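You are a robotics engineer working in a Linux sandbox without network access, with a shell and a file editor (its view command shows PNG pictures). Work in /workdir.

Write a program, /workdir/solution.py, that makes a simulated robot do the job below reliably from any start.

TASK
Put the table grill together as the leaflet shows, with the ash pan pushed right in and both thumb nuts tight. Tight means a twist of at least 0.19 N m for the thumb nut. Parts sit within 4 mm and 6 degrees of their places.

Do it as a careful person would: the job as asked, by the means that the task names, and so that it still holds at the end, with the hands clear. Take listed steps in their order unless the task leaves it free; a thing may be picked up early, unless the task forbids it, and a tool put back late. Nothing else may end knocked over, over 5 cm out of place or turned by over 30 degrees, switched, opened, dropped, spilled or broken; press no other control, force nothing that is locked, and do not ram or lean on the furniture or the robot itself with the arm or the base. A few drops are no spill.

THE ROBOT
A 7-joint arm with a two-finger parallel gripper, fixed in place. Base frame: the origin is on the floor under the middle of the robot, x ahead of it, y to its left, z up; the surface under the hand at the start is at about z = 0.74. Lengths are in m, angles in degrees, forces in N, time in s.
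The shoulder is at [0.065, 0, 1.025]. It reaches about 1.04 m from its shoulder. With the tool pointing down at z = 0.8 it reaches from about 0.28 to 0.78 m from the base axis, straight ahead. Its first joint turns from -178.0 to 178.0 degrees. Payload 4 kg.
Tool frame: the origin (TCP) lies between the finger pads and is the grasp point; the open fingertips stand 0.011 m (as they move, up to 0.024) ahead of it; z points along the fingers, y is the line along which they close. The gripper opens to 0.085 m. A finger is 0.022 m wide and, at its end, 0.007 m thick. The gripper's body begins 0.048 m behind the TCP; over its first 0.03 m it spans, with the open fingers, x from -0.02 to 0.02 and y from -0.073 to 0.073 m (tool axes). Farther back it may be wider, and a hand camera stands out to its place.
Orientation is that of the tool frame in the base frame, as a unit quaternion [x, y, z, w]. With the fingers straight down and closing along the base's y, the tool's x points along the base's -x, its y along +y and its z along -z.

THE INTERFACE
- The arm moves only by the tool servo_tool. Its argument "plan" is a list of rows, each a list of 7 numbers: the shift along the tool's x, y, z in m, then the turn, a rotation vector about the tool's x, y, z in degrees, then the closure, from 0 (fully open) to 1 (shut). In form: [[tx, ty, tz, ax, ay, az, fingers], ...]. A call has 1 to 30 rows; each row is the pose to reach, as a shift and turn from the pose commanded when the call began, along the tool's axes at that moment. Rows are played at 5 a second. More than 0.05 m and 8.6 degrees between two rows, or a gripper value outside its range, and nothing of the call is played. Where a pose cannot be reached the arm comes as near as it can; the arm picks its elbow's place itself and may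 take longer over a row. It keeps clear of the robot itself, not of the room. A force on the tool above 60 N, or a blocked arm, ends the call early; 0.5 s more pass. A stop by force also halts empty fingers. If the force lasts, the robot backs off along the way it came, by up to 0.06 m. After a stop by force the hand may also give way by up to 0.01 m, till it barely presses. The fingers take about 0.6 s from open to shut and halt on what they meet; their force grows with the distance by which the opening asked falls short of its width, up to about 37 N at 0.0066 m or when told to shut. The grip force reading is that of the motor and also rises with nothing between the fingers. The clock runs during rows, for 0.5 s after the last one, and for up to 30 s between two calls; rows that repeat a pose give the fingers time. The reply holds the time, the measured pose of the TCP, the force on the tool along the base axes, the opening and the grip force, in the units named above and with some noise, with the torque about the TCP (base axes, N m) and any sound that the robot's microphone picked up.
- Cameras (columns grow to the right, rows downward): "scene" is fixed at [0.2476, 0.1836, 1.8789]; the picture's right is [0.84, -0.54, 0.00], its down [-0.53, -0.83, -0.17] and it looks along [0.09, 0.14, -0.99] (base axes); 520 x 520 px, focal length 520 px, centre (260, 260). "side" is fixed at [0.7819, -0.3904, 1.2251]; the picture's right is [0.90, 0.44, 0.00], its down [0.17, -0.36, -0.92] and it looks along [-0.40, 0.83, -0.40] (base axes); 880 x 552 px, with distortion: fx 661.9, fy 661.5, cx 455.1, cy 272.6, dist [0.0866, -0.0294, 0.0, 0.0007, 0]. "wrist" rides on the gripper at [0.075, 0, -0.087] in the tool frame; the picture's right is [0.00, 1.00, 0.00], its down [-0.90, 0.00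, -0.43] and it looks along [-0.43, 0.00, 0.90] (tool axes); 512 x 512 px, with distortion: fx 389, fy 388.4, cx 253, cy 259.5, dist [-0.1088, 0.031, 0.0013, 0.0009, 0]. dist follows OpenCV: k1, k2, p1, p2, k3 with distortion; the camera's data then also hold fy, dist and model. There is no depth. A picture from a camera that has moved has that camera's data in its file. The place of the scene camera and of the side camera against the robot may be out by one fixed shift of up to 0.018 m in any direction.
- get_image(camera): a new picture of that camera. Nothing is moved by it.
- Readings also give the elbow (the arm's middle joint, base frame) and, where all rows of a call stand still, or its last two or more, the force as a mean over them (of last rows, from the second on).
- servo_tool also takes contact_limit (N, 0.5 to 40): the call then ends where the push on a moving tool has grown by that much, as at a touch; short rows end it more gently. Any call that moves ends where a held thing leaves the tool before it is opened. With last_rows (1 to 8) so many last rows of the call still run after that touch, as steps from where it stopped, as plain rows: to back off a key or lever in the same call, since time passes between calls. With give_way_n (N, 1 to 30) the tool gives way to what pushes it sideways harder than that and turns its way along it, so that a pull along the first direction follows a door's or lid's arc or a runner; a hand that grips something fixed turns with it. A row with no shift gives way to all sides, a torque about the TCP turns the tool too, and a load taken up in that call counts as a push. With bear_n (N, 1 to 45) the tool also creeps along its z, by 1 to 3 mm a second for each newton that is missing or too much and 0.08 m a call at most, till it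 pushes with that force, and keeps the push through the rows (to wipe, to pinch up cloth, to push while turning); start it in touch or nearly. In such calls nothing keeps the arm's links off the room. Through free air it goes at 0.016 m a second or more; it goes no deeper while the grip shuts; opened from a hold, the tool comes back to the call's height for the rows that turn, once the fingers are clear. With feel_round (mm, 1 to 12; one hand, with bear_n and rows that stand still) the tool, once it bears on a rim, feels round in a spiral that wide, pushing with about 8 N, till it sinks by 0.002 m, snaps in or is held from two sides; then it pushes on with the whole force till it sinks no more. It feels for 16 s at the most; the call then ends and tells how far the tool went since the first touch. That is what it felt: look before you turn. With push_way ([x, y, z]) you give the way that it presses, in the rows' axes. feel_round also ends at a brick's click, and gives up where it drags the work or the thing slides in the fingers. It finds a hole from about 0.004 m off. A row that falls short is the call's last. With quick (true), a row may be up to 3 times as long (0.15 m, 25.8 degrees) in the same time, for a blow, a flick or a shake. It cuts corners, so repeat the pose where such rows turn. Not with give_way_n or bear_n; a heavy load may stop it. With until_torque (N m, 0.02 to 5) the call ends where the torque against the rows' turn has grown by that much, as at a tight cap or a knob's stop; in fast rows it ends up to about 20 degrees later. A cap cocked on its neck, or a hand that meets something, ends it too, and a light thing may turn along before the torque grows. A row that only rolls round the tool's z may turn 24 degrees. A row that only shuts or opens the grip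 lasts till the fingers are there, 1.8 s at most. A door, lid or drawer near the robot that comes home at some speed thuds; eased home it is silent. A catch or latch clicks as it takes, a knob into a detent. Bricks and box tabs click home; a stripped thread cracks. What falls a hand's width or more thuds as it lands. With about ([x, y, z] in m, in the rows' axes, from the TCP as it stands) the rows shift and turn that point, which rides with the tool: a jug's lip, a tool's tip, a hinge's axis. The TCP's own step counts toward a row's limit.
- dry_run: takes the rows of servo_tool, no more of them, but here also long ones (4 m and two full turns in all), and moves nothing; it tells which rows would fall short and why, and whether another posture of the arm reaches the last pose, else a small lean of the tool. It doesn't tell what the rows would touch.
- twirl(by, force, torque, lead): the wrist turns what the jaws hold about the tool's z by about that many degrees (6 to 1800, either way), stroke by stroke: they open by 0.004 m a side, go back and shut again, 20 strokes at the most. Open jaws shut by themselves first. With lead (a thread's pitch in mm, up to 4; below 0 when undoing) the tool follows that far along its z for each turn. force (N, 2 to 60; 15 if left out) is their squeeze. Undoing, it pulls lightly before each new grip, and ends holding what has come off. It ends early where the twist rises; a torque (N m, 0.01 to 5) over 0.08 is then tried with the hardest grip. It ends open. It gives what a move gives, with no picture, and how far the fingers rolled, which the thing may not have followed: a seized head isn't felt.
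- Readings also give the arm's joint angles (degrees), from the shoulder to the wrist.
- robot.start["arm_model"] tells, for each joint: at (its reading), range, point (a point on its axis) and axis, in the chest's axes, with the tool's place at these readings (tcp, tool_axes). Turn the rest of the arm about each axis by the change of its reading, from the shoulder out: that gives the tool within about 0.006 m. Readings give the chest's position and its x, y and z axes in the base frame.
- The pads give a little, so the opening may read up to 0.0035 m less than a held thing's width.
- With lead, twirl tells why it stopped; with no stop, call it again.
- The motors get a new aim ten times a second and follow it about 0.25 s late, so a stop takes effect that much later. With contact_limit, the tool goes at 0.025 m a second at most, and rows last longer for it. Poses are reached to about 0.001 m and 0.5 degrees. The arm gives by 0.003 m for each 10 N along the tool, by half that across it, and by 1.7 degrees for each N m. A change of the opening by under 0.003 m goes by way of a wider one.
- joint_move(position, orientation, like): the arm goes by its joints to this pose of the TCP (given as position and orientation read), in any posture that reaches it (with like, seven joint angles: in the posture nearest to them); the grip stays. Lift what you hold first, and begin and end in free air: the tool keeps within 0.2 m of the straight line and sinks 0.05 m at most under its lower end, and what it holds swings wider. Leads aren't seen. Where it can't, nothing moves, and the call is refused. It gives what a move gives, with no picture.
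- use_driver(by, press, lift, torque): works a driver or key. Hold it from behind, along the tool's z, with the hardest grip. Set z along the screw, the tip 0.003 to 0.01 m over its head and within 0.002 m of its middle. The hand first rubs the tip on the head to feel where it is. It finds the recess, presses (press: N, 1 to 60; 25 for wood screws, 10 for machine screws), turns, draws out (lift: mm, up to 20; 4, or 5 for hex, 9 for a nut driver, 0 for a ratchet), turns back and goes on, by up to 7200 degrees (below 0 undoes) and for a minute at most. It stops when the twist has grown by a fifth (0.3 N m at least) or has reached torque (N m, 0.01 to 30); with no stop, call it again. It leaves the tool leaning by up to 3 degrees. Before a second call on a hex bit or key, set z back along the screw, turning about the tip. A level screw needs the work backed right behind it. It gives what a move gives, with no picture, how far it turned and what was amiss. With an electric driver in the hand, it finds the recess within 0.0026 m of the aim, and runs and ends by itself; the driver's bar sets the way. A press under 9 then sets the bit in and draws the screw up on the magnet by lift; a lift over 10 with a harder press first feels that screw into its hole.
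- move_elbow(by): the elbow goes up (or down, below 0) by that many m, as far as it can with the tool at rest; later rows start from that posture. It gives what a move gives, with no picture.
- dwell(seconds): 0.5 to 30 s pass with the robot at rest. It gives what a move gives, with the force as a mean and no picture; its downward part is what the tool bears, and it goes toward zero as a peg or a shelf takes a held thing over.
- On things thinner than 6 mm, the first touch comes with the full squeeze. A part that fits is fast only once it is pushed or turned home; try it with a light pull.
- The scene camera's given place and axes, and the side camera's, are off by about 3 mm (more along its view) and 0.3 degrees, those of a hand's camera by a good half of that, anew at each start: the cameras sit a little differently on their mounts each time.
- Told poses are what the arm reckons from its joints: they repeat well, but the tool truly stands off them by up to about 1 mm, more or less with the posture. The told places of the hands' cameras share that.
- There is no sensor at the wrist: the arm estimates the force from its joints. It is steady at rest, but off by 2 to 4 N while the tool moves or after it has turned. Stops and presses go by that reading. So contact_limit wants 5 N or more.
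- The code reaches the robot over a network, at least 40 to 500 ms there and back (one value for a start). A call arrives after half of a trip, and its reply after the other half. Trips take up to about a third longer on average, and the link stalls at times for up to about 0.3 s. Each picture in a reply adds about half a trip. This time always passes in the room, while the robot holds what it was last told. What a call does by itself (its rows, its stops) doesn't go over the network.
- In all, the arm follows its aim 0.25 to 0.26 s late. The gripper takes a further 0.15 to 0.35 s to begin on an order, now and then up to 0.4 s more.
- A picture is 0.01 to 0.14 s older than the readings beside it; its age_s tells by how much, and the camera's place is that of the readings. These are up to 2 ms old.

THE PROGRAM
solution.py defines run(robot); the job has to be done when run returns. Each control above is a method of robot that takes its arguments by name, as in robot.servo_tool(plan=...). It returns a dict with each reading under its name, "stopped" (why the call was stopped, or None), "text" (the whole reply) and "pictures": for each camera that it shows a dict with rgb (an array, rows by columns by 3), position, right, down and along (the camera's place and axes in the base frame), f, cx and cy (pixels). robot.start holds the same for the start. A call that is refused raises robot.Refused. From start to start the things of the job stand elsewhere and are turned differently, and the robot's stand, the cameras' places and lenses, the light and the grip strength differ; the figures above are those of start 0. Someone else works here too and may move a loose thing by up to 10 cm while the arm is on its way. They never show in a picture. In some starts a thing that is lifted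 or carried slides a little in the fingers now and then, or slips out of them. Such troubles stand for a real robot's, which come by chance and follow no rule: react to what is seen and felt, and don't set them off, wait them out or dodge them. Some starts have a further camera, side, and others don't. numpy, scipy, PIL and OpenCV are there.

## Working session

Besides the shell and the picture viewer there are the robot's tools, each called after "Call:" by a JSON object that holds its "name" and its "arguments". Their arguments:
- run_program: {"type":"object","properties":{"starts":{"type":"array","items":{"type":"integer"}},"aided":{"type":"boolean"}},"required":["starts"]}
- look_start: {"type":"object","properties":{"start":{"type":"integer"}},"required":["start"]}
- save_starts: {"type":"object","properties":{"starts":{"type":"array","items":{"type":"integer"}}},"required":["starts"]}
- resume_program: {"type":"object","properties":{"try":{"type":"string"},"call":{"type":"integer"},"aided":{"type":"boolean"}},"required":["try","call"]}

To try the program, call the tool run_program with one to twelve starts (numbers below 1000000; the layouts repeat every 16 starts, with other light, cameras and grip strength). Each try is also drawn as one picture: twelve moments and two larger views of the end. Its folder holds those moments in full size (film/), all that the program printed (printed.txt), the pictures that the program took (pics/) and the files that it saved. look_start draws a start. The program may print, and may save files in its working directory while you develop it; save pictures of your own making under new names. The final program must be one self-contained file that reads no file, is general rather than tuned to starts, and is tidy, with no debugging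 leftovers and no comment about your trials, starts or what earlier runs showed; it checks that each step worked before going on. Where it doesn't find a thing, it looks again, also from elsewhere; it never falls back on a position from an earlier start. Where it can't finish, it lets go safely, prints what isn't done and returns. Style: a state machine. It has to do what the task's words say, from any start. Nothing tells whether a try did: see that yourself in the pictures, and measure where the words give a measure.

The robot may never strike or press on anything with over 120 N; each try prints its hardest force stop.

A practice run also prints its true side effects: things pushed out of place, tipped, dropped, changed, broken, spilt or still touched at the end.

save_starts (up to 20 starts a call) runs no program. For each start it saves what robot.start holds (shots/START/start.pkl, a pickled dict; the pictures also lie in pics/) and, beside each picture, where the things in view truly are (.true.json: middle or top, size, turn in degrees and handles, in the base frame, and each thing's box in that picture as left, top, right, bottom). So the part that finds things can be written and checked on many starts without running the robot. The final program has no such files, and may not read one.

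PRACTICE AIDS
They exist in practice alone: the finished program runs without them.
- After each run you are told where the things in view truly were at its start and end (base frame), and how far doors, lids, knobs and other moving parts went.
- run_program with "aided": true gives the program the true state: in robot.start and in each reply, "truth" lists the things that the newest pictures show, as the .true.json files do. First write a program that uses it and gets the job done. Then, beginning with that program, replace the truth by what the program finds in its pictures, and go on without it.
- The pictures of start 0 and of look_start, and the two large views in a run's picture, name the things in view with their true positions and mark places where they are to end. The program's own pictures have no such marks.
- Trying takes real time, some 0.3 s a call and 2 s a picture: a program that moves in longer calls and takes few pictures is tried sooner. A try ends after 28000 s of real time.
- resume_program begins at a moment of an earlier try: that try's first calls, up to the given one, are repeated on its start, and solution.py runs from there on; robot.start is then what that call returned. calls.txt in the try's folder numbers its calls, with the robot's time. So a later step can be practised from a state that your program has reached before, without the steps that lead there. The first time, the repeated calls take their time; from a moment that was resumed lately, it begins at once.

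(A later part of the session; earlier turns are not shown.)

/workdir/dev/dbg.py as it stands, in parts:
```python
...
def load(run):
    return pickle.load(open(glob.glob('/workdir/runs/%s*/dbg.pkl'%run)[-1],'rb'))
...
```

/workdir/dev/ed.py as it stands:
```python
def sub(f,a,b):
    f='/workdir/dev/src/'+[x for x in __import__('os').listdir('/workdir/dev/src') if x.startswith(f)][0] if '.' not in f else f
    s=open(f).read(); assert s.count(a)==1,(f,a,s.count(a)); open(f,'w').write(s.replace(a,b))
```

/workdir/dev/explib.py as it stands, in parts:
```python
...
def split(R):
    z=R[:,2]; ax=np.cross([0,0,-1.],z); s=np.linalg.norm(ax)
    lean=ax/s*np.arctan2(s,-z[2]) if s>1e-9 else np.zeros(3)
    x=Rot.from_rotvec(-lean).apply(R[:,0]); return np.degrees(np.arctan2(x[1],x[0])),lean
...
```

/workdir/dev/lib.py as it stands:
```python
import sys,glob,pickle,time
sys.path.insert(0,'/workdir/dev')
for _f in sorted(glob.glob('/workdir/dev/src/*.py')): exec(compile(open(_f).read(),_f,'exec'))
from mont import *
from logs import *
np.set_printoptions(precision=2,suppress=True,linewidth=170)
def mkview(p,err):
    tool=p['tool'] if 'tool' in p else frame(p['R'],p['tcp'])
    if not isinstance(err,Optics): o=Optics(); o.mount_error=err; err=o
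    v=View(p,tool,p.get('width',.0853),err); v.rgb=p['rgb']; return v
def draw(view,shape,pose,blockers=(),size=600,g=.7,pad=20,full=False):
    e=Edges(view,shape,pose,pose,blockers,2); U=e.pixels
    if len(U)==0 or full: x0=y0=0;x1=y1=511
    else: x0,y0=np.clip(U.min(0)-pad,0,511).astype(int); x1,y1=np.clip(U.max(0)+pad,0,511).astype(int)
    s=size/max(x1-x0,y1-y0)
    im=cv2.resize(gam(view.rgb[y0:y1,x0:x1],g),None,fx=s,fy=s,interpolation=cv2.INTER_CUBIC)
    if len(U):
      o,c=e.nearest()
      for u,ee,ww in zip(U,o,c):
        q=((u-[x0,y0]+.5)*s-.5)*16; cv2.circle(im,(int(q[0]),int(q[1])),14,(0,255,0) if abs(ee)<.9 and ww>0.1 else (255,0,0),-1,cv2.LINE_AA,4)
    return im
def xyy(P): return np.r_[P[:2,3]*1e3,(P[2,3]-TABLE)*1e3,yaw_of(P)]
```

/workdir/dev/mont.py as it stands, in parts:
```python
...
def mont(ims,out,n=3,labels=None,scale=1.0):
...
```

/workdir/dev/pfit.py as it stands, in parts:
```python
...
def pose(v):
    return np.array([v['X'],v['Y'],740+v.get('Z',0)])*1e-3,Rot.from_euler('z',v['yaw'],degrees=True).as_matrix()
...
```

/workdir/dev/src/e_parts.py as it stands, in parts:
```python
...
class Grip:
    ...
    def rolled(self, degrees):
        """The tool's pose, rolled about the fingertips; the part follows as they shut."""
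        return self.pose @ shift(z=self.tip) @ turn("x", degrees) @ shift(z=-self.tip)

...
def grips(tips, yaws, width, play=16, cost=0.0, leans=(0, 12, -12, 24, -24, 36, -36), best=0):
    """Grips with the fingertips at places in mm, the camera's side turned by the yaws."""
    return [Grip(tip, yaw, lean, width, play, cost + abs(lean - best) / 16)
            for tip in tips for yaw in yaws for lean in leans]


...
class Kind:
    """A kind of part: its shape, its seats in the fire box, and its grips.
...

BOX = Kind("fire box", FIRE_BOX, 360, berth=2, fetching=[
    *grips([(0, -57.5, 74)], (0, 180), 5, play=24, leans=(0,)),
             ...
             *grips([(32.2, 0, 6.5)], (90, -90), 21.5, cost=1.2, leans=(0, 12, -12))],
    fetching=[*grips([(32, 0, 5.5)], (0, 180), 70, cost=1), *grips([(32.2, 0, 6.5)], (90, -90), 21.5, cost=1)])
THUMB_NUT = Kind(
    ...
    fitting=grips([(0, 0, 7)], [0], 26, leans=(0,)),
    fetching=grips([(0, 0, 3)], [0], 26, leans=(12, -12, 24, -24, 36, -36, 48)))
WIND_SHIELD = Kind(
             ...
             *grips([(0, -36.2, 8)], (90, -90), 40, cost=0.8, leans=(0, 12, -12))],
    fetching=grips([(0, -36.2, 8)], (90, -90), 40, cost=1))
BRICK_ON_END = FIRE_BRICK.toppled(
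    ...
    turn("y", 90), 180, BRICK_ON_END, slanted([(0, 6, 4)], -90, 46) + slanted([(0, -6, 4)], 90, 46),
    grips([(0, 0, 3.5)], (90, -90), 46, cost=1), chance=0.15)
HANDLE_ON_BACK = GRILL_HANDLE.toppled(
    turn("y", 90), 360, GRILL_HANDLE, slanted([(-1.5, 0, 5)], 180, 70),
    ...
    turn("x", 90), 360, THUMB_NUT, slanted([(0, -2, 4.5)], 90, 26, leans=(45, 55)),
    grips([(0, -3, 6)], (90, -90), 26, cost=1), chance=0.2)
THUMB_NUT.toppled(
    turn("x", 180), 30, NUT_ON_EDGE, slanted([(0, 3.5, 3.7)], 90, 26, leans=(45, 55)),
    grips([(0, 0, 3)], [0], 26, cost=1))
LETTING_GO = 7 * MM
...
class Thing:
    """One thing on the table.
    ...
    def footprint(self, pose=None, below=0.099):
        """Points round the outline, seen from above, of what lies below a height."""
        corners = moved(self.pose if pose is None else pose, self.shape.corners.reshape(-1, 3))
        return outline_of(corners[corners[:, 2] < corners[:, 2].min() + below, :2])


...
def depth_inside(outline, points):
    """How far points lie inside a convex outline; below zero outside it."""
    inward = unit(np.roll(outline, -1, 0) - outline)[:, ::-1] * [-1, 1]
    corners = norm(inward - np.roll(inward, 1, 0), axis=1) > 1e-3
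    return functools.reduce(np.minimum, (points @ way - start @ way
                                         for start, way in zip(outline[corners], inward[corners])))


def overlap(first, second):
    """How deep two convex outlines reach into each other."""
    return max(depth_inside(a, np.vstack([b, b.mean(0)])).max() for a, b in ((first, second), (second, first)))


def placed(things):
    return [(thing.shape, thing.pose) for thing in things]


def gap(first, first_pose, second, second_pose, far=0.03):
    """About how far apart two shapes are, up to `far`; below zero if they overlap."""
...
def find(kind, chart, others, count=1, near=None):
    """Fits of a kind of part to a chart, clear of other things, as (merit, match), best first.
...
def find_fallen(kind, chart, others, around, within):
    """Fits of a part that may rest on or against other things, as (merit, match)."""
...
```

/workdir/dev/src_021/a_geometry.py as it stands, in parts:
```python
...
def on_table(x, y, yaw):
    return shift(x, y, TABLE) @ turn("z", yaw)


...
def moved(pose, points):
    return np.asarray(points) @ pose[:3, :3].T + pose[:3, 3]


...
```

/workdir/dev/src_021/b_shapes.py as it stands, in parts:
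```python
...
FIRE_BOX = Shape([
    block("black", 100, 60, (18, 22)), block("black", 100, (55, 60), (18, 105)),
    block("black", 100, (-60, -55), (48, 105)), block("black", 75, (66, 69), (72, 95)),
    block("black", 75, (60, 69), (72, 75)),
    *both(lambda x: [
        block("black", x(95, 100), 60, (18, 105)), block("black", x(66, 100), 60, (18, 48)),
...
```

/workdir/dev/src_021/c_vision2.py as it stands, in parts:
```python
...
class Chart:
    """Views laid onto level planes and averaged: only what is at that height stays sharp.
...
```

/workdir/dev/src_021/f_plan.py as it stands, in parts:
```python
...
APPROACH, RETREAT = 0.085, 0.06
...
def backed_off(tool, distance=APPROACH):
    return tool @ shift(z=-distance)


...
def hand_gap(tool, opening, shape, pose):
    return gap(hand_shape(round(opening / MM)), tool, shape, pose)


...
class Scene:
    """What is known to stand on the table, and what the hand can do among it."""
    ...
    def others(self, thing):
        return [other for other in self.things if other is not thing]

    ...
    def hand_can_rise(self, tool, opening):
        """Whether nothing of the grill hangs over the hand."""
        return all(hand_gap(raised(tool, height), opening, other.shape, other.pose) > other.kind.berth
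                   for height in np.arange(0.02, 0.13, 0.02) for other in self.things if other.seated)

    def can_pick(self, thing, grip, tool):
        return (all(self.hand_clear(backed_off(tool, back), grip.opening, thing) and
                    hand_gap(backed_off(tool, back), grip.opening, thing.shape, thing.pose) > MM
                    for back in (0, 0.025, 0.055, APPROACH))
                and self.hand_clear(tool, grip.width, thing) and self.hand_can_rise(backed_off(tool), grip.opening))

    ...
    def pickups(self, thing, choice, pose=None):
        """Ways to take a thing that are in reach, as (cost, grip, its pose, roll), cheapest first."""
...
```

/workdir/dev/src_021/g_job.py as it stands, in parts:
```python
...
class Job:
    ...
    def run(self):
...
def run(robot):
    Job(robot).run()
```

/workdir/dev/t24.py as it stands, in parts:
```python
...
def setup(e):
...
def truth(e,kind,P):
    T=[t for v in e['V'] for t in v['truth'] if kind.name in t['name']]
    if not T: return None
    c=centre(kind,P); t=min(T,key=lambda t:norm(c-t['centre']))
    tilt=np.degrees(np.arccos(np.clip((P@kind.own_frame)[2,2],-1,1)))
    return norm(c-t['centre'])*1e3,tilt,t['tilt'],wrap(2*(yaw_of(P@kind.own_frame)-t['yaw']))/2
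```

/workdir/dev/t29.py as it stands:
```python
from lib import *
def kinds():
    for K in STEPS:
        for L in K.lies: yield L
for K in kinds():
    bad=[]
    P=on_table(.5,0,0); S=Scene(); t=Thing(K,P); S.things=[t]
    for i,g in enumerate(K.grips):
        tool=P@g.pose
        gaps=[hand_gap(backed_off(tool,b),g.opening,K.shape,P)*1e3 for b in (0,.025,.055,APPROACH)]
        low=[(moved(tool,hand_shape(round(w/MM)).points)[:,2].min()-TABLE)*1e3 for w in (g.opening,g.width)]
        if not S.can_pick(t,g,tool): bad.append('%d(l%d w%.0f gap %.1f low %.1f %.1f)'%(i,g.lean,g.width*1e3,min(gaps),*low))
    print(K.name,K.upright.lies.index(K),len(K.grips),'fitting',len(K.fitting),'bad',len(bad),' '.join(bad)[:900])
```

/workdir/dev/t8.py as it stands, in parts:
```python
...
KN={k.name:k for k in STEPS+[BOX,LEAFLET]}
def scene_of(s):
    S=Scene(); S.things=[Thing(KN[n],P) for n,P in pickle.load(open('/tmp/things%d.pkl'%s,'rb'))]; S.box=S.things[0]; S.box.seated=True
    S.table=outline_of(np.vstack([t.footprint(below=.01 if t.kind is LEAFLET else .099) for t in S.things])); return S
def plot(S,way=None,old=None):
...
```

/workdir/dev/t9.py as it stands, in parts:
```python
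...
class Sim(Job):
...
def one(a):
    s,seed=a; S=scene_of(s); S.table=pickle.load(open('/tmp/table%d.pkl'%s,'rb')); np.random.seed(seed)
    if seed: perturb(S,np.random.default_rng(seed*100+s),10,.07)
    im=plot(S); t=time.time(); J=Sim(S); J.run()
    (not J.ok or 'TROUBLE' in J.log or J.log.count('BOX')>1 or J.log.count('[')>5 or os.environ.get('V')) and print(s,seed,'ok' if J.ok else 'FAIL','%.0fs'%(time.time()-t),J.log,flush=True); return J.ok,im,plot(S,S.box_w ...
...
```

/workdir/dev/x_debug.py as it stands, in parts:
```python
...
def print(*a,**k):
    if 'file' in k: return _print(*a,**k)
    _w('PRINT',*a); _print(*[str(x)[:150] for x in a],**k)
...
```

View /tmp/m0.png

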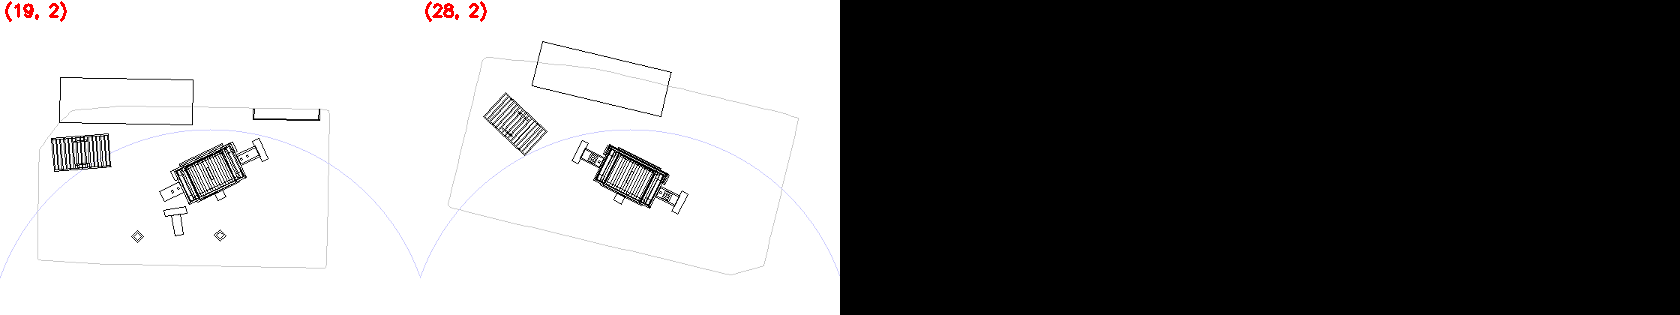

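```bash
cd /workdir/dev; cat t27.py; cat cases.py; cat x_exp.py; cat src/c_vision3.py
```

```text
from t24 import *
E=pickle.load(open('/tmp/cases.pkl','rb'))
def one(i):
    e=E[i]; S,thing,V=setup(e); t0=time.process_time()
    J=Job.__new__(Job); J.scene=S; S.table=outline_of(np.vstack([t.footprint(below=.01) for t in S.things]))
    ok=J.spot(thing,V,.2,True)
    s='%d %s %s %dv %.1fs'%(i,e['run'][-2:],e['name'],len(V),time.process_time()-t0)
    if not ok: return s+' LOST'
    s+=' l%d %s'%(thing.kind.upright.lies.index(thing.kind),np.round(truth(e,thing.kind,thing.pose)).astype(int))
    for o in S.loose():
        if o is not thing and norm(o.pose[:2,3]-thing.pose[:2,3])<.18 and not J.confirm(o,V):
            b=o.pose; r=J.spot(o,V,.08,True); t=truth(e,o.kind,o.pose); s+=' [%s %s l%d moved %.0f %s]'%(o.kind.name,r,o.kind.upright.lies.index(o.kind),apart(b,o.pose)[0]*1e3,t and np.round(t).astype(int))
    p=S.pickup(thing,thing.kind.grips)
    s+=' pickup %s'%(p and ('%.1f'%p[0],p[1].lean,p[3]),)
    if thing.kind.becomes: s+=' righting %s'%bool(S.righting(thing) or S.first_move([thing],thing.kind.fitting))
    else: s+=' move %s'%bool(S.first_move([thing],thing.kind.fitting))
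    return s
if __name__=='__main__':
    from multiprocessing import Pool
    I=[int(a) for a in sys.argv[1:]] or [i for i,e in enumerate(E) if e['drop'] and len(e['V'])>1]
    for s in Pool(2).imap(one,I): print(s,flush=True)
# collects the seek episodes of a drop experiment
from dbg import *
import re
def episodes(run):
    D=load(run); L=open(glob.glob('/workdir/runs/%s*/trace.txt'%run)[-1]).read().split('\n'); out=[]; cur=None; drop=False
    for l in L:
        if 'PRINT DROP' in l or 'left the tool' in l or 'not in the fingers' in l: drop=True
        if 'STATE seek ' in l: cur=dict(run=run,t=float(l.split()[0]),views=[],name=l.split('seek ')[1].split(' place')[0],drop=drop); drop=False
        elif cur is not None and '  view ' in l: cur['views'].append(int(l.split()[2]))
        elif cur is not None and ('PRINT FOUND' in l or 'PRINT LOST' in l):
            cur['result']=l.split()[2]; cur['line']=l; out.append(cur); cur=None
    for e in out:
        e['V']=[D['views'][i] for i in e['views']]; e['first']=D['views'][:11]
    return out
if __name__=='__main__':
    E=[e for r in sorted(glob.glob('/workdir/runs/020*')) for e in episodes(r.split('/')[-1])]
    for e in E: e.pop('first')
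    pickle.dump(E,open('/tmp/cases.pkl','wb')); print(len(E),sum(e['drop'] for e in E)); print(E[0]['V'][0]['truth'][0], E[0]['V'][0].keys())
    B=[e for e in E if e['drop'] and (e['result']=='LOST' or (e['run'][-2:],int(e['t'])//20) in [(a,b//20) for a,b in []])]
    print([(i,e['run'][-2:],e['t'],e['name']) for i,e in enumerate(E) if e in B] if 0 else '')
    ims=[];lab=[]
    for i,e in enumerate(E):
        if e['drop'] and e['result']=='LOST':
            ims.append(cv2.resize(gam(cv2.imdecode(e['V'][-1]['png'],1),.7),(380,380))); lab.append('%d %s %s'%(i,e['run'][-2:],e['name']))
    mont(ims,'/tmp/m0.png',5,labels=lab); print(lab)
import random
class Exp(Job):
    def __init__(s,robot):
        super().__init__(robot); s.rng=random.Random(int(robot.start['position'][0]*1e6))
        s.todo=[GRILL_HANDLE,COAL_GRATE,ASH_PAN,COOKING_GRID,GRILL_HANDLE,FIRE_BRICK,WIND_SHIELD,COAL_GRATE,ASH_PAN,GRILL_HANDLE,COOKING_GRID,FIRE_BRICK,GRILL_HANDLE,THUMB_NUT,THUMB_NUT]
        s.lost=[]; s.cur=None; s.n=0
    def choose(s):
        s.n+=1
        t=s.thing
        if t and t.kind.upright is GRILL_HANDLE and t.kind.becomes and t not in s.lost and s.n<8 and s.troubles<3: return s.plan_righting
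        while s.cur or s.todo:
            if not s.cur or s.n>8:
                if not s.todo: break
                s.cur=s.todo.pop(0); s.n=0; s.visits=s.troubles=0
            opts=[(p[0],t) for t in s.scene.loose(s.cur) if t not in s.lost and (p:=s.scene.pickup(t,s.cur.fitting))]
            if opts: return s.begin(s.rng.choice(opts)[1],s.cur.fitting,s.cur.fitting,0)
            s.cur=None
        return s.finish
    def plan_righting(s):
        scene,thing=s.scene,s.thing
        if move:=scene.righting(thing) or scene.first_move([thing],thing.kind.fitting): return s.begin(*move)
        _w('PRINT','no righting'); s.lost.append(thing); return s.choose
    def line_up(s):
        arm,k=s.arm,s.thing.kind; s.cur=None
        goal=min((s.scene.box.pose@shift(*k.entry)@p@inv(s.held) for p in s.thing.twins(k.seats[0])),key=lambda p:strain(p))
        if strain(goal)>1: goal=within_reach(frame(arm.pose[:3,:3],s.scene.box.pose[:3,3]+[0,0,.18]))
        rows=[p for w in s.scene.route(arm.pose,arm.roll,goal,arm.width,s.thing,s.held) for p in paced(w,.03,6)]
        n=min(s.rng.randint(6,11),len(rows)-3); plan=[arm.row(p) for p in rows[:n+1]]
        for r in plan[n-1:]: r[6]=closure_for(arm.width+.012)
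        arm.closure=plan[-1][6]; arm.note(s.robot.servo_tool(plan=plan)); arm.open_to(0)
        _w('PRINT','DROP',k.name,n,arm.pose[:3,3]); s.n=0; s.visits=s.troubles=0
        raise Trouble('dropped')
    def sweep(s,*a): return Job.sweep(s,*a) if s.scene.table is None else []
    def seek(s):
        try: r=Job.seek(s); _w('PRINT','FOUND',s.thing.kind.name,s.thing.kind.upright.lies.index(s.thing.kind),_tr()); return r
        except Trouble:
            _w('PRINT','LOST',s.thing.kind.name,_tr()); s.lost.append(s.thing); s.troubles=0; return s.choose
def run(robot):
    t=time.time(); job=Exp(_Robot(robot)); _D['job']=job
    try: job.run()
    except Exception: _w(traceback.format_exc()); _print(traceback.format_exc()[-900:])
    _w('END real %.0f cpu %.0f'%(time.time()-t,time.process_time()))
    pickle.dump(dict(views=_D['views'],matches=_D['matches'],things=[(t.kind.name,t.pose,t.seated) for t in job.scene.things]),open('dbg.pkl','wb'))
LONGEST_TIME=950
RANDOM = np.random.default_rng(0)


@functools.lru_cache(maxsize=None)
def colour_spots(shape, count=120):
    """Points on the faces of a shape, with the weights that darkness and warmth have there."""
    faces = shape.halves.prod(1, keepdims=True) / shape.halves
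    solids, axes = np.divmod(RANDOM.choice(faces.size, count, p=faces.ravel() / faces.sum()), 3)
    shares = RANDOM.uniform(-0.75, 0.75, (count, 3))
    shares[np.arange(count), axes] = RANDOM.choice([-1, 1], count)
    weights = np.c_[0.4 * (shape.paints == "black") - 0.2 * shape.warm, np.where(shape.warm, 0.4, -0.3)]
    return shape.middles[solids] + shares * shape.halves[solids], weights[solids]


def probes(view, shape, pose, blockers):
    """Points of a thing that show in a view, with weights that answer to its edges and colours in the layers."""
    chosen = RANDOM.permutation(np.flatnonzero(Edges(view, shape, pose, pose, blockers, 0).drawn))[:90]
    points, tangents, relative = shape.points[chosen], shape.tangents[chosen], inv(view.camera) @ pose
    u, v = unit(view.pixels(moved(relative, points + tangents * MM)) - view.pixels(moved(relative, points))).T
    axes = np.abs(tangents).argmax(1)
    shares = np.bincount(axes)[axes] ** -0.6
    by_edge = np.c_[v * v - u * u, -4 * u * v, u * u - v * v] * (shares / shares.sum())[:, None]
    spots, by_colour = colour_spots(shape)
    shown = np.flatnonzero(view.sees(pose, spots, [(shape, pose), *blockers]))[:30]
    weights = np.vstack([np.pad(by_edge, ((0, 0), (0, 3))), np.pad(by_colour[shown] / 30, ((0, 0), (3, 1)))])
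    return np.vstack([points, spots[shown]]).astype(np.float32), weights.astype(np.float32)


def suitability(view, poses, points, weights):
    """How well probes suit a view, for an array of poses."""
    if not len(points):
        return np.zeros(len(poses))
    relative = (inv(view.camera) @ poses).astype(np.float32)
    local = points @ relative[:, :3, :3].transpose(0, 2, 1) + relative[:, None, :3, 3]
    return (sample(view.layers, view.pixels(local)) * weights).sum((1, 2))


def tumble(shape, pose, views, blockers, unsure):
    """Lets a pose on or just above the table drift and tilt to where it best suits the views; gives score and pose."""
    corners, scatter = shape.corners.reshape(-1, 3), np.diag(unsure ** 2)
    for _ in range(4):
        probed = [probes(view, shape, pose, blockers) for view in views]
        for _ in range(3):
            steps = RANDOM.multivariate_normal(np.zeros(6), scatter, 300)
            middle = shift(*moved(pose, corners.mean(0)))
            poses = np.tile(np.eye(4), (len(steps), 1, 1))
            poses[:, :3, :3], poses[:, :3, 3] = Rotation.from_rotvec(steps[:, 3:]).as_matrix(), steps[:, :3]
            poses = middle @ poses @ inv(middle) @ pose
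            lowest = (poses[:, 2, :3] @ corners.T).min(1) + poses[:, 2, 3] - TABLE
            for heights in (poses[:, 2, 3], steps[:, 2]):
                heights += np.clip(lowest, 0, 0.025) - lowest
            scores = np.mean([suitability(view, poses, *probe) for view, probe in zip(views, probed)], axis=0)
            best = steps[np.argsort(-scores)[:25]]
            pose, scatter = middle @ twist(best.mean(0)) @ inv(middle) @ pose, 0.8 * np.cov(best.T) + 0.3 * scatter
    return scores.max(), pose
```

```bash
cd /workdir/dev; cat > /tmp/e.py <<'E'
from ed import *
sub('e_','''    fetching=[*grips([(32, 0, 5.5)], (0, 180), 70, cost=1), *grips([(32.2, 0, 6.5)], (90, -90), 21.5, cost=1)])''',
'''    fetching=[*grips([(32, 0, 5.5)], (0, 180), 70, cost=1), *grips([(32.2, 0, 6.5)], (90, -90), 21.5, cost=1),
              *grips([(32.2, y, 6.5) for y in (22, -22)], (90, -90), 21.5, cost=2.5, leans=AWKWARD)])''')
sub('e_','''    fetching=grips([(0, -36.2, 8)], (90, -90), 40, cost=1))''','''    fetching=[*grips([(0, -36.2, 8)], (90, -90), 40, cost=1),
              *grips([(0, -36.2, 9)], (0, 180), 4, cost=1.5, leans=(24, -24, 36, -36))])''')
sub('e_','''BOX = Kind("fire box"''','''AWKWARD = (0, 24, -24, 48, -48)
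BOX = Kind("fire box"''')
E
PYTHONPATH=. python3 /tmp/e.py; python3 t29.py | cut -c1-200 | grep -v "bad 0"
cat > t31.py <<'E'
# random drops near the box at each stage: is there a plan?
from t9 import *
def stage(s):
    f='/tmp/stages%d.pkl'%s
    if os.path.exists(f): return pickle.load(open(f,'rb'))
    S=scene_of(s); S.table=pickle.load(open('/tmp/table%d.pkl'%s,'rb')); out=[]
    class R2(Sim):
        def line_up(z):
            out.append(dict(things=[(t.kind.name,t.pose,t.seated) for t in S.things],k=S.things.index(z.thing),tasks=len(z.tasks),table=S.table,way=S.box_way)); return Sim.line_up(z)
    R2(S).run(); pickle.dump(out,open(f,'wb')); return out
class Sim3(Sim):
    def line_up(s): s.ok=True
    def recover(s): s.log+=' TROUBLE'; s.troubles+=9; return s.choose
    def give_up(s): pass
def make(s,k,seed):
    st=stage(s)[k]; S=Scene(); S.things=[Thing(KN[n],P) for n,P,_ in st['things']]; S.table=st['table']; S.box=S.things[0]; S.box_way=st['way']
    for t,x in zip(S.things,st['things']): t.seated=x[2]
    t=S.things[st['k']]; rng=np.random.default_rng(seed*1000+s*10+k)
    K=t.kind.lies[rng.integers(len(t.kind.lies))]
    for _ in range(500):
        u=rng.uniform(0,1); P=on_table(*((1-u)*t.pose[:2,3]+u*S.box.pose[:2,3]+rng.normal(0,.04,2)),rng.uniform(0,360)); o=Thing(K,P).footprint()
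        if depth_inside(S.table,o).min()>-.03 and all(overlap(x.footprint(),o)<-.002 for x in S.others(t) if x.kind is BOX or not x.seated) and gap(K.shape,P,FIRE_BOX,S.box.pose)>.002 and all(gap(K.shape,P,x.shape,x.pose)>.001 for x in S.others(t) if x.seated): break
    t.kind,t.pose=K,P; J=Sim3(S); J.tasks=J.tasks[-st['tasks']:]
    return S,t,J
def one(a):
    S,t,J=make(*a); name=t.kind.name+str(t.kind.upright.lies.index(t.kind)); im=plot(S); t0=time.time()
    import io,contextlib
    with contextlib.redirect_stdout(io.StringIO()) as f: J.run()
    if not J.ok: print(':'.join(map(str,a)),name,'%.0fs'%(time.time()-t0),J.log,f.getvalue().strip()[:60],flush=True)
    c=[i for i in np.argwhere((im==0).all(2))]
    return J.ok,im,name
if __name__=='__main__':
    from multiprocessing import Pool
    Pool(2).map(stage,range(16,32))
    A=[tuple(map(int,a.split(':'))) for a in sys.argv[1:] if ':' in a]+[(s,k,int(a)) for a in sys.argv[1:] if ':' not in a for s in range(16,32) for k in range(10)]
    Rr=Pool(2).map(one,A,1); bad=[(a,r) for a,r in zip(A,Rr) if not r[0]]
    print('fails',len(bad),'of',len(Rr),' '.join(':'.join(map(str,a)) for a,r in bad))
    if bad: mont([r[1][60:360,60:500] for a,r in bad[:16]],'/tmp/m0.png',4,labels=[str(a)+r[2] for a,r in bad[:16]],scale=1)
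E
time timeout 560 python3 t31.py 1
```

```text
fire brick 2 26 fitting 12 bad 2 5(l-55 w46 gap 8.2 low -10.0 -10.0) 11(l-55 w46 gap 8.2 low -10.0 -10.0)
handle 1 12 fitting 6 bad 1 5(l-55 w70 gap 7.5 low -12.1 -12.1)
handle 2 20 fitting 6 bad 1 5(l-55 w70 gap 7.5 low -12.1 -12.1)
thumb nut 0 8 fitting 1 bad 1 7(l48 w26 gap 8.0 low 1.9 0.8)
thumb nut 1 18 fitting 4 bad 1 3(l-55 w26 gap 10.0 low -8.2 -8.2)
thumb nut 2 11 fitting 4 bad 1 3(l-55 w26 gap 10.0 low -9.0 -9.0)
wind shield 1 48 fitting 20 bad 2 8(l-55 w3 gap 2.3 low -5.1 -5.1) 11(l-55 w3 gap 2.3 low -5.1 -5.1)
16:2:1 fire brick2 0s  TROUBLE plan_righting: the fire brick has toppled out of reach
20:7:1 thumb nut1 0s  TROUBLE plan_righting: the thumb nut has toppled out of reach
21:7:1 thumb nut1 0s  TROUBLE plan_righting: the thumb nut has toppled out of reach
28:6:1 thumb nut1 0s  TROUBLE plan_righting: the thumb nut has toppled out of reach
29:6:1 thumb nut1 0s  TROUBLE plan_righting: the thumb nut has toppled out of reach
fails 5 of 160 16:2:1 20:7:1 21:7:1 28:6:1 29:6:1
real	2m28.543s
user	4m13.683s
sys	0m15.853s
```

View /tmp/m0.png

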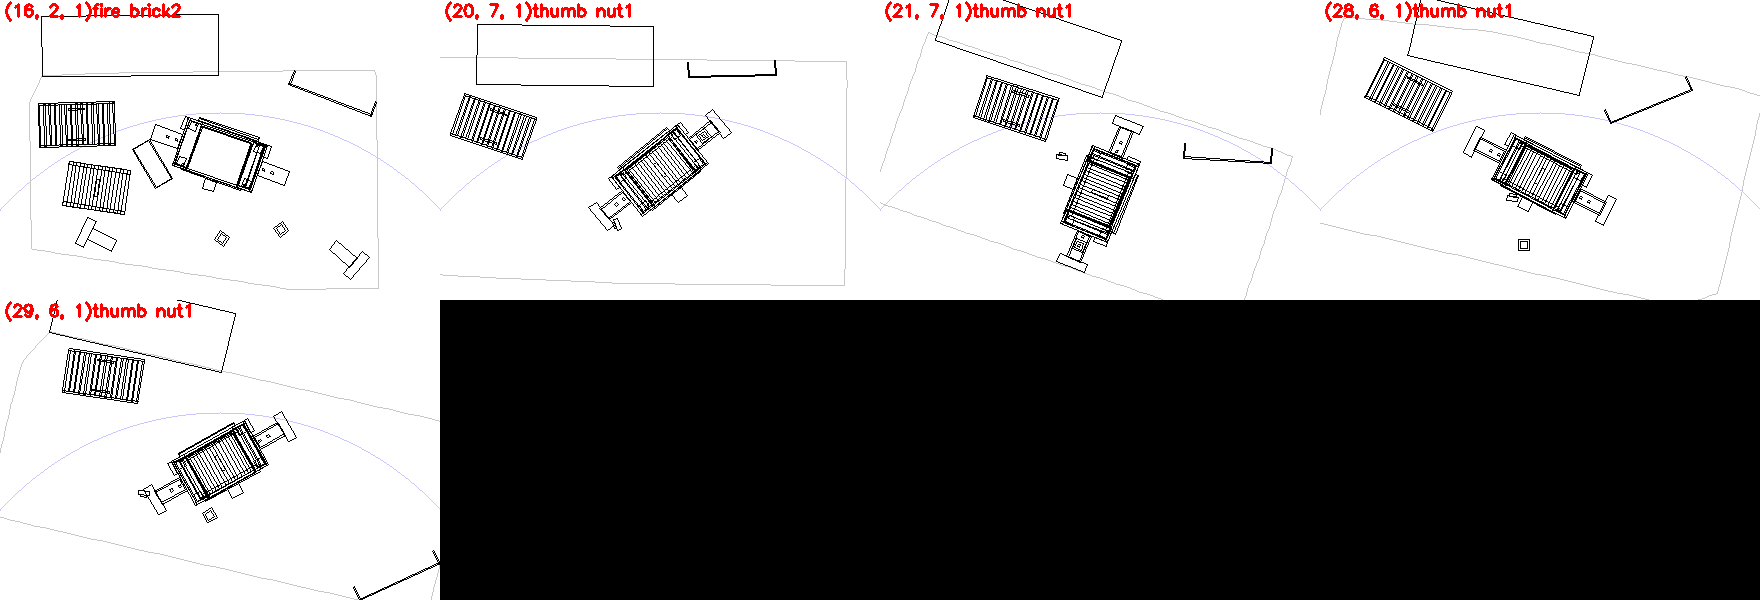

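```bash
cd /workdir/dev; cat > /tmp/e.py <<'E'
from ed import *
sub('e_','''    grips([(0, 0, 3.5)], (90, -90), 46, cost=1), chance=0.15)''','''    grips([(0, 0, 3.5)], (90, -90), 46, cost=1)
    + grips([(0, y, 3.5) for y in (32, -32)], (90, -90), 46, cost=2.5, leans=AWKWARD), chance=0.15)''')
sub('e_','''    grips([(0, -3, 6)], (90, -90), 26, cost=1), chance=0.2)''','''    grips([(0, -3, 6)], (90, -90), 26, cost=1) + grips([(0, 0, 6)], (0, 180), 16, cost=1.5)
    + grips([(0, -3, 6)], (90, -90), 26, cost=1, leans=(48, -48, 60))
    + grips([(0, 0, 6)], (0, 180), 16, cost=1.5, leans=(48, -48, 60)), chance=0.2)''')
sub('e_','''    grips([(0, 0, 3)], [0], 26, cost=1))''','''    grips([(0, 0, 3)], [0], 26, cost=1) + grips([(0, 0, 4)], [0], 26, cost=1, leans=(48, 60)))''')
sub('e_','''    fetching=grips([(0, 0, 3)], [0], 26, leans=(12, -12, 24, -24, 36, -36, 48)))''','''    fetching=[*grips([(0, 0, 3)], [0], 26, leans=(12, -12, 24, -24, 36, -36)),
              *grips([(0, 0, 5)], [0], 26, leans=(48, 60))])''')
E
PYTHONPATH=. python3 /tmp/e.py; python3 t29.py | cut -c1-200 | grep -v "bad 0"; time python3 t31.py 16:2:1 20:7:1 21:7:1 28:6:1 29:6:1;  PM=0.7 python3 t30.py 19:2 28:2
```

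```text
fire brick 2 46 fitting 12 bad 2 5(l-55 w46 gap 8.2 low -10.0 -10.0) 11(l-55 w46 gap 8.2 low -10.0 -10.0)
handle 1 12 fitting 6 bad 1 5(l-55 w70 gap 7.5 low -12.1 -12.1)
handle 2 20 fitting 6 bad 1 5(l-55 w70 gap 7.5 low -12.1 -12.1)
thumb nut 1 44 fitting 4 bad 1 3(l-55 w26 gap 10.0 low -8.2 -8.2)
thumb nut 2 13 fitting 4 bad 1 3(l-55 w26 gap 10.0 low -9.0 -9.0)
wind shield 1 48 fitting 20 bad 2 8(l-55 w3 gap 2.3 low -5.1 -5.1) 11(l-55 w3 gap 2.3 low -5.1 -5.1)
16:2:1 fire brick2 0s  TROUBLE plan_righting: the fire brick has toppled out of reach
28:6:1 thumb nut1 0s  TROUBLE plan_righting: the thumb nut has toppled out of reach
fails 2 of 5 16:2:1 28:6:1
pushes 17 fails 0 of 2
real	0m6.959s
user	0m9.063s
sys	0m0.396s
```

```bash
cd /workdir/dev; cat > t32.py <<'E'
from t31 import *
S,t,J=make(*map(int,sys.argv[1].split(':')))
def why(S,t,g,tool):
    o=[]
    for x in S.others(t):
        d=min(hand_gap(backed_off(tool,b),g.opening,x.shape,x.pose) for b in (0,.025,.055,APPROACH))
        if d<x.kind.berth: o.append('%s %.0f'%(x.kind.name[-4:],d*1e3))
    return o,S.hand_can_rise(backed_off(tool),g.opening)
for c,g,tw,r in S.pickups(t,t.kind.grips)[:50]: print('%.1f'%c,t.kind.grips.index(g),g.lean,r,S.can_pick(t,g,tw@g.rolled(r)),why(S,t,g,tw@g.rolled(r)))
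E
python3 t32.py 16:2:1 | head -30
```

```text
0.0 3 -45 0 False ([' box -8', ' pan -11'], True)
0.8 5 -55 0 False ([' box -8', ' pan -11'], True)
1.0 19 0 0 False ([' box -7'], True)
1.5 4 -35 0 False ([' box -8', ' pan -9'], True)
1.8 20 12 0 False ([' box -15'], True)
1.8 1 35 0 False ([' box -8', ' pan -9'], True)
2.0 21 -12 0 False ([' box -14'], True)
2.5 41 0 0 False ([' box -19'], True)
2.5 31 0 0 False ([' box -15', ' pan -3'], True)
2.6 12 0 0 False ([' box -7'], True)
2.7 14 -12 0 False ([' box -15'], True)
4.0 22 24 0 False ([' box -12'], True)
4.0 26 0 0 False ([' box -15', ' pan -3'], True)
4.0 18 -36 0 False ([' box -12', ' pan -5'], True)
4.1 36 0 0 False ([' box -19'], True)
4.1 16 -24 0 False ([' box -12'], True)
4.3 24 36 0 False ([' box -12', ' pan -5'], True)
5.0 42 24 0 False ([' box -12'], True)
5.2 38 -24 0 False ([' box -12'], True)
5.5 40 -48 0 False ([' box -13'], False)
5.7 30 -48 0 False ([' box 0', ' pan -2'], True)
```

```bash
cd /workdir/dev; for s in 76 77 78 79 81 82 83 84 85; do grep -h "twirl" /workdir/runs/021_start$s/trace.txt | grep "'force': 60" | sed -e "s/.*twirl //" -e "s/ p \[.*| / /" | cut -c1-230; done; ls /workdir/runs/021_start76; cat t24.py | head -30
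```

```text
{'by': 60, 'force': 60, 'torque': 0.28, 'lead': 1.0} the twist at the wrist rose to the torque asked for fingers rolled: 13.0 strokes: 2 stopped: the twist at the wrist rose to the torque asked for
{'by': 60, 'force': 60, 'torque': 0.28, 'lead': 1.0} the twist at the wrist rose to the torque asked for fingers rolled: 2.0 strokes: 2 stopped: the twist at the wrist rose to the torque asked for
{'by': 60, 'force': 60, 'torque': 0.28, 'lead': 1.0} the twist at the wrist rose to the torque asked for fingers rolled: 1.0 strokes: 2 stopped: the twist at the wrist rose to the torque asked for
{'by': 60, 'force': 60, 'torque': 0.28, 'lead': 1.0} the twist at the wrist rose to the torque asked for fingers rolled: 11.0 strokes: 2 stopped: the twist at the wrist rose to the torque asked for
{'by': 60, 'force': 60, 'torque': 0.28, 'lead': 1.0} the twist at the wrist rose to the torque asked for fingers rolled: 21.0 strokes: 2 stopped: the twist at the wrist rose to the torque asked for
{'by': 60, 'force': 60, 'torque': 0.28, 'lead': 1.0} the twist at the wrist rose to the torque asked for fingers rolled: 2.0 strokes: 2 stopped: the twist at the wrist rose to the torque asked for
{'by': 60, 'force': 60, 'torque': 0.28, 'lead': 1.0} the twist at the wrist rose to the torque asked for fingers rolled: 16.0 strokes: 2 stopped: the twist at the wrist rose to the torque asked for
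{'by': 60, 'force': 60, 'torque': 0.28, 'lead': 1.0} the twist at the wrist rose to the torque asked for fingers rolled: 2.0 strokes: 2 stopped: the twist at the wrist rose to the torque asked for
{'by': 60, 'force': 60, 'torque': 0.28, 'lead': 1.0}  fingers rolled: 60.0 strokes: 2
{'by': 60, 'force': 60, 'torque': 0.22, 'lead': 1.0} the twist at the wrist rose to the torque asked for fingers rolled: 2.0 strokes: 2 stopped: the twist at the wrist rose to the torque asked for
{'by': 60, 'force': 60, 'torque': 0.28, 'lead': 1.0} the twist at the wrist rose to the torque asked for fingers rolled: 11.0 strokes: 2 stopped: the twist at the wrist rose to the torque asked for
{'by': 60, 'force': 60, 'torque': 0.28, 'lead': 1.0} the twist at the wrist rose to the torque asked for fingers rolled: 17.0 strokes: 2 stopped: the twist at the wrist rose to the torque asked for
{'by': 60, 'force': 60, 'torque': 0.28, 'lead': 1.0} the twist at the wrist rose to the torque asked for fingers rolled: 2.0 strokes: 2 stopped: the twist at the wrist rose to the torque asked for
{'by': 60, 'force': 60, 'torque': 0.28, 'lead': 1.0} the twist at the wrist rose to the torque asked for fingers rolled: 30.0 strokes: 2 stopped: the twist at the wrist rose to the torque asked for
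{'by': 60, 'force': 60, 'torque': 0.28, 'lead': 1.0} the twist at the wrist rose to the torque asked for fingers rolled: 2.0 strokes: 2 stopped: the twist at the wrist rose to the torque asked for
{'by': 60, 'force': 60, 'torque': 0.28, 'lead': 1.0} the twist at the wrist rose to the torque asked for fingers rolled: 2.0 strokes: 2 stopped: the twist at the wrist rose to the torque asked for
{'by': 60, 'force': 60, 'torque': 0.28, 'lead': 1.0} the twist at the wrist rose to the torque asked for fingers rolled: 2.0 strokes: 2 stopped: the twist at the wrist rose to the torque asked for
{'by': 60, 'force': 60, 'torque': 0.28, 'lead': 1.0} the twist at the wrist rose to the torque asked for fingers rolled: 17.0 strokes: 2 stopped: the twist at the wrist rose to the torque asked for
{'by': 60, 'force': 60, 'torque': 0.28, 'lead': 1.0} the twist at the wrist rose to the torque asked for fingers rolled: 1.0 strokes: 2 stopped: the twist at the wrist rose to the torque asked for
calls.txt
dbg.pkl
film
film.png
pics
printed.txt
solution.py
trace.txt
import os
os.environ['OPENBLAS_NUM_THREADS']='1'
from dbg import *
cv2.setNumThreads(1)
KN={'box':BOX,'pan':ASH_PAN,'brick':FIRE_BRICK,'grate':COAL_GRATE,'handle':GRILL_HANDLE,'nut':THUMB_NUT,'shield':WIND_SHIELD,'grid':COOKING_GRID,'leaflet':LEAFLET}
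KN.update({n:k for K in STEPS for k in K.lies for n,s in SH.items() if s is k.shape})
def setup(e):
    op=Optics(); op.mount_error=e['V'][0]['err'].copy(); V=[]
    for p in e['V']:
        p=dict(p); p['rgb']=cv2.imdecode(p['png'],1); v=View(p,p['tool'],p['width'],op); v.rgb=p['rgb']; V.append(v)
    S=Scene()
    for n,P,seated,mine in e['V'][0]['scene']:
        t=Thing(KN[n],P); t.seated=seated; S.things.append(t)
        if mine: thing=t
        if n=='box': S.box=t
    return S,thing,V
def centre(kind,P):
    c=kind.upright.shape.corners.reshape(-1,3); return moved(P@kind.own_frame,(c.min(0)+c.max(0))/2)
def truth(e,kind,P):
    T=[t for v in e['V'] for t in v['truth'] if kind.name in t['name']]
    if not T: return None
    c=centre(kind,P); t=min(T,key=lambda t:norm(c-t['centre']))
    tilt=np.degrees(np.arccos(np.clip((P@kind.own_frame)[2,2],-1,1)))
    return norm(c-t['centre'])*1e3,tilt,t['tilt'],wrap(2*(yaw_of(P@kind.own_frame)-t['yaw']))/2
```

```bash
cd /workdir/dev; time python3 t27.py 12 21 32 148 64; cat > t33.py <<'E'
from t24 import *
E=pickle.load(open('/tmp/cases.pkl','rb'))
e=E[int(sys.argv[1])]; S,thing,V=setup(e); within=.2
chart=Chart(V,thing.pose[:2,3]-within-.12,thing.pose[:2,3]+within+.12,moved(S.box.pose,FIRE_BOX.corners))
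print([(t['name'],t['centre'],t['tilt'],t['yaw']) for t in e['V'][0]['truth'] if thing.kind.name in t['name']])
R=[]
for kind in thing.kind.upright.lies:
    for nm,F in (('level',find(kind,chart,S.others(thing),near=(thing.pose,within))),('fallen',find_fallen(kind,chart,S.others(thing),thing.pose[:2,3],within))):
        for merit,m in sorted(F,key=lambda x:-x[0])[:2]: print(kind.upright.lies.index(kind),nm,'merit %.2f q%.2f'%(merit,m.quality),np.round(truth(e,kind,m.pose))); R.append((merit,kind,m))
merit,kind,m=max(R,key=lambda r:r[0])
mont([draw(v,kind.shape,m.pose,placed(S.others(thing)),size=500,pad=60) for v in V[:3]],'/tmp/m0.png',3)
E
python3 t33.py 148
```

```text
12 48 thumb nut 2v 10.2s l1 [ 1 90 90  0] pickup None righting False
21 50 ash pan 3v 9.6s l0 [2 1 0 0] [thumb nut True l0 moved 14 [ 1  0  0 70]] pickup ('2.5', 0, 0) move True
32 51 ash pan 3v 7.8s l0 [ 1 53 53  0] pickup None move False
148 63 handle 3v 13.5s LOST
64 54 coal grate 3v 7.1s LOST
[('grill handle', [0.283, 0.435, 0.752], 0, -146.0), ('grill handle', [0.521, 0.16, 0.752], 180, 171.0)]
0 level merit 0.39 q0.22 [  2.   0. 180.  -1.]
0 level merit 0.25 q0.12 [182.   0. 180.  59.]
0 fallen merit 0.38 q0.33 [ 19.  13. 180.   1.]
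0 fallen merit 0.35 q0.29 [ 15.  15. 180.   2.]
1 level merit 0.30 q0.15 [ 31.  90. 180.  79.]
1 level merit 0.26 q0.13 [193.  90. 180.  31.]
1 fallen merit 0.56 q0.51 [208. 104. 180. -25.]
1 fallen merit 0.54 q0.52 [232. 114. 180. -60.]
2 level merit 0.68 q0.52 [  1. 180. 180.  -0.]
2 fallen merit 0.63 q0.56 [  1. 179. 180.   0.]
2 fallen merit 0.63 q0.55 [  1. 179. 180.   0.]
real	0m37.489s
user	0m59.903s
sys	0m2.002s
```

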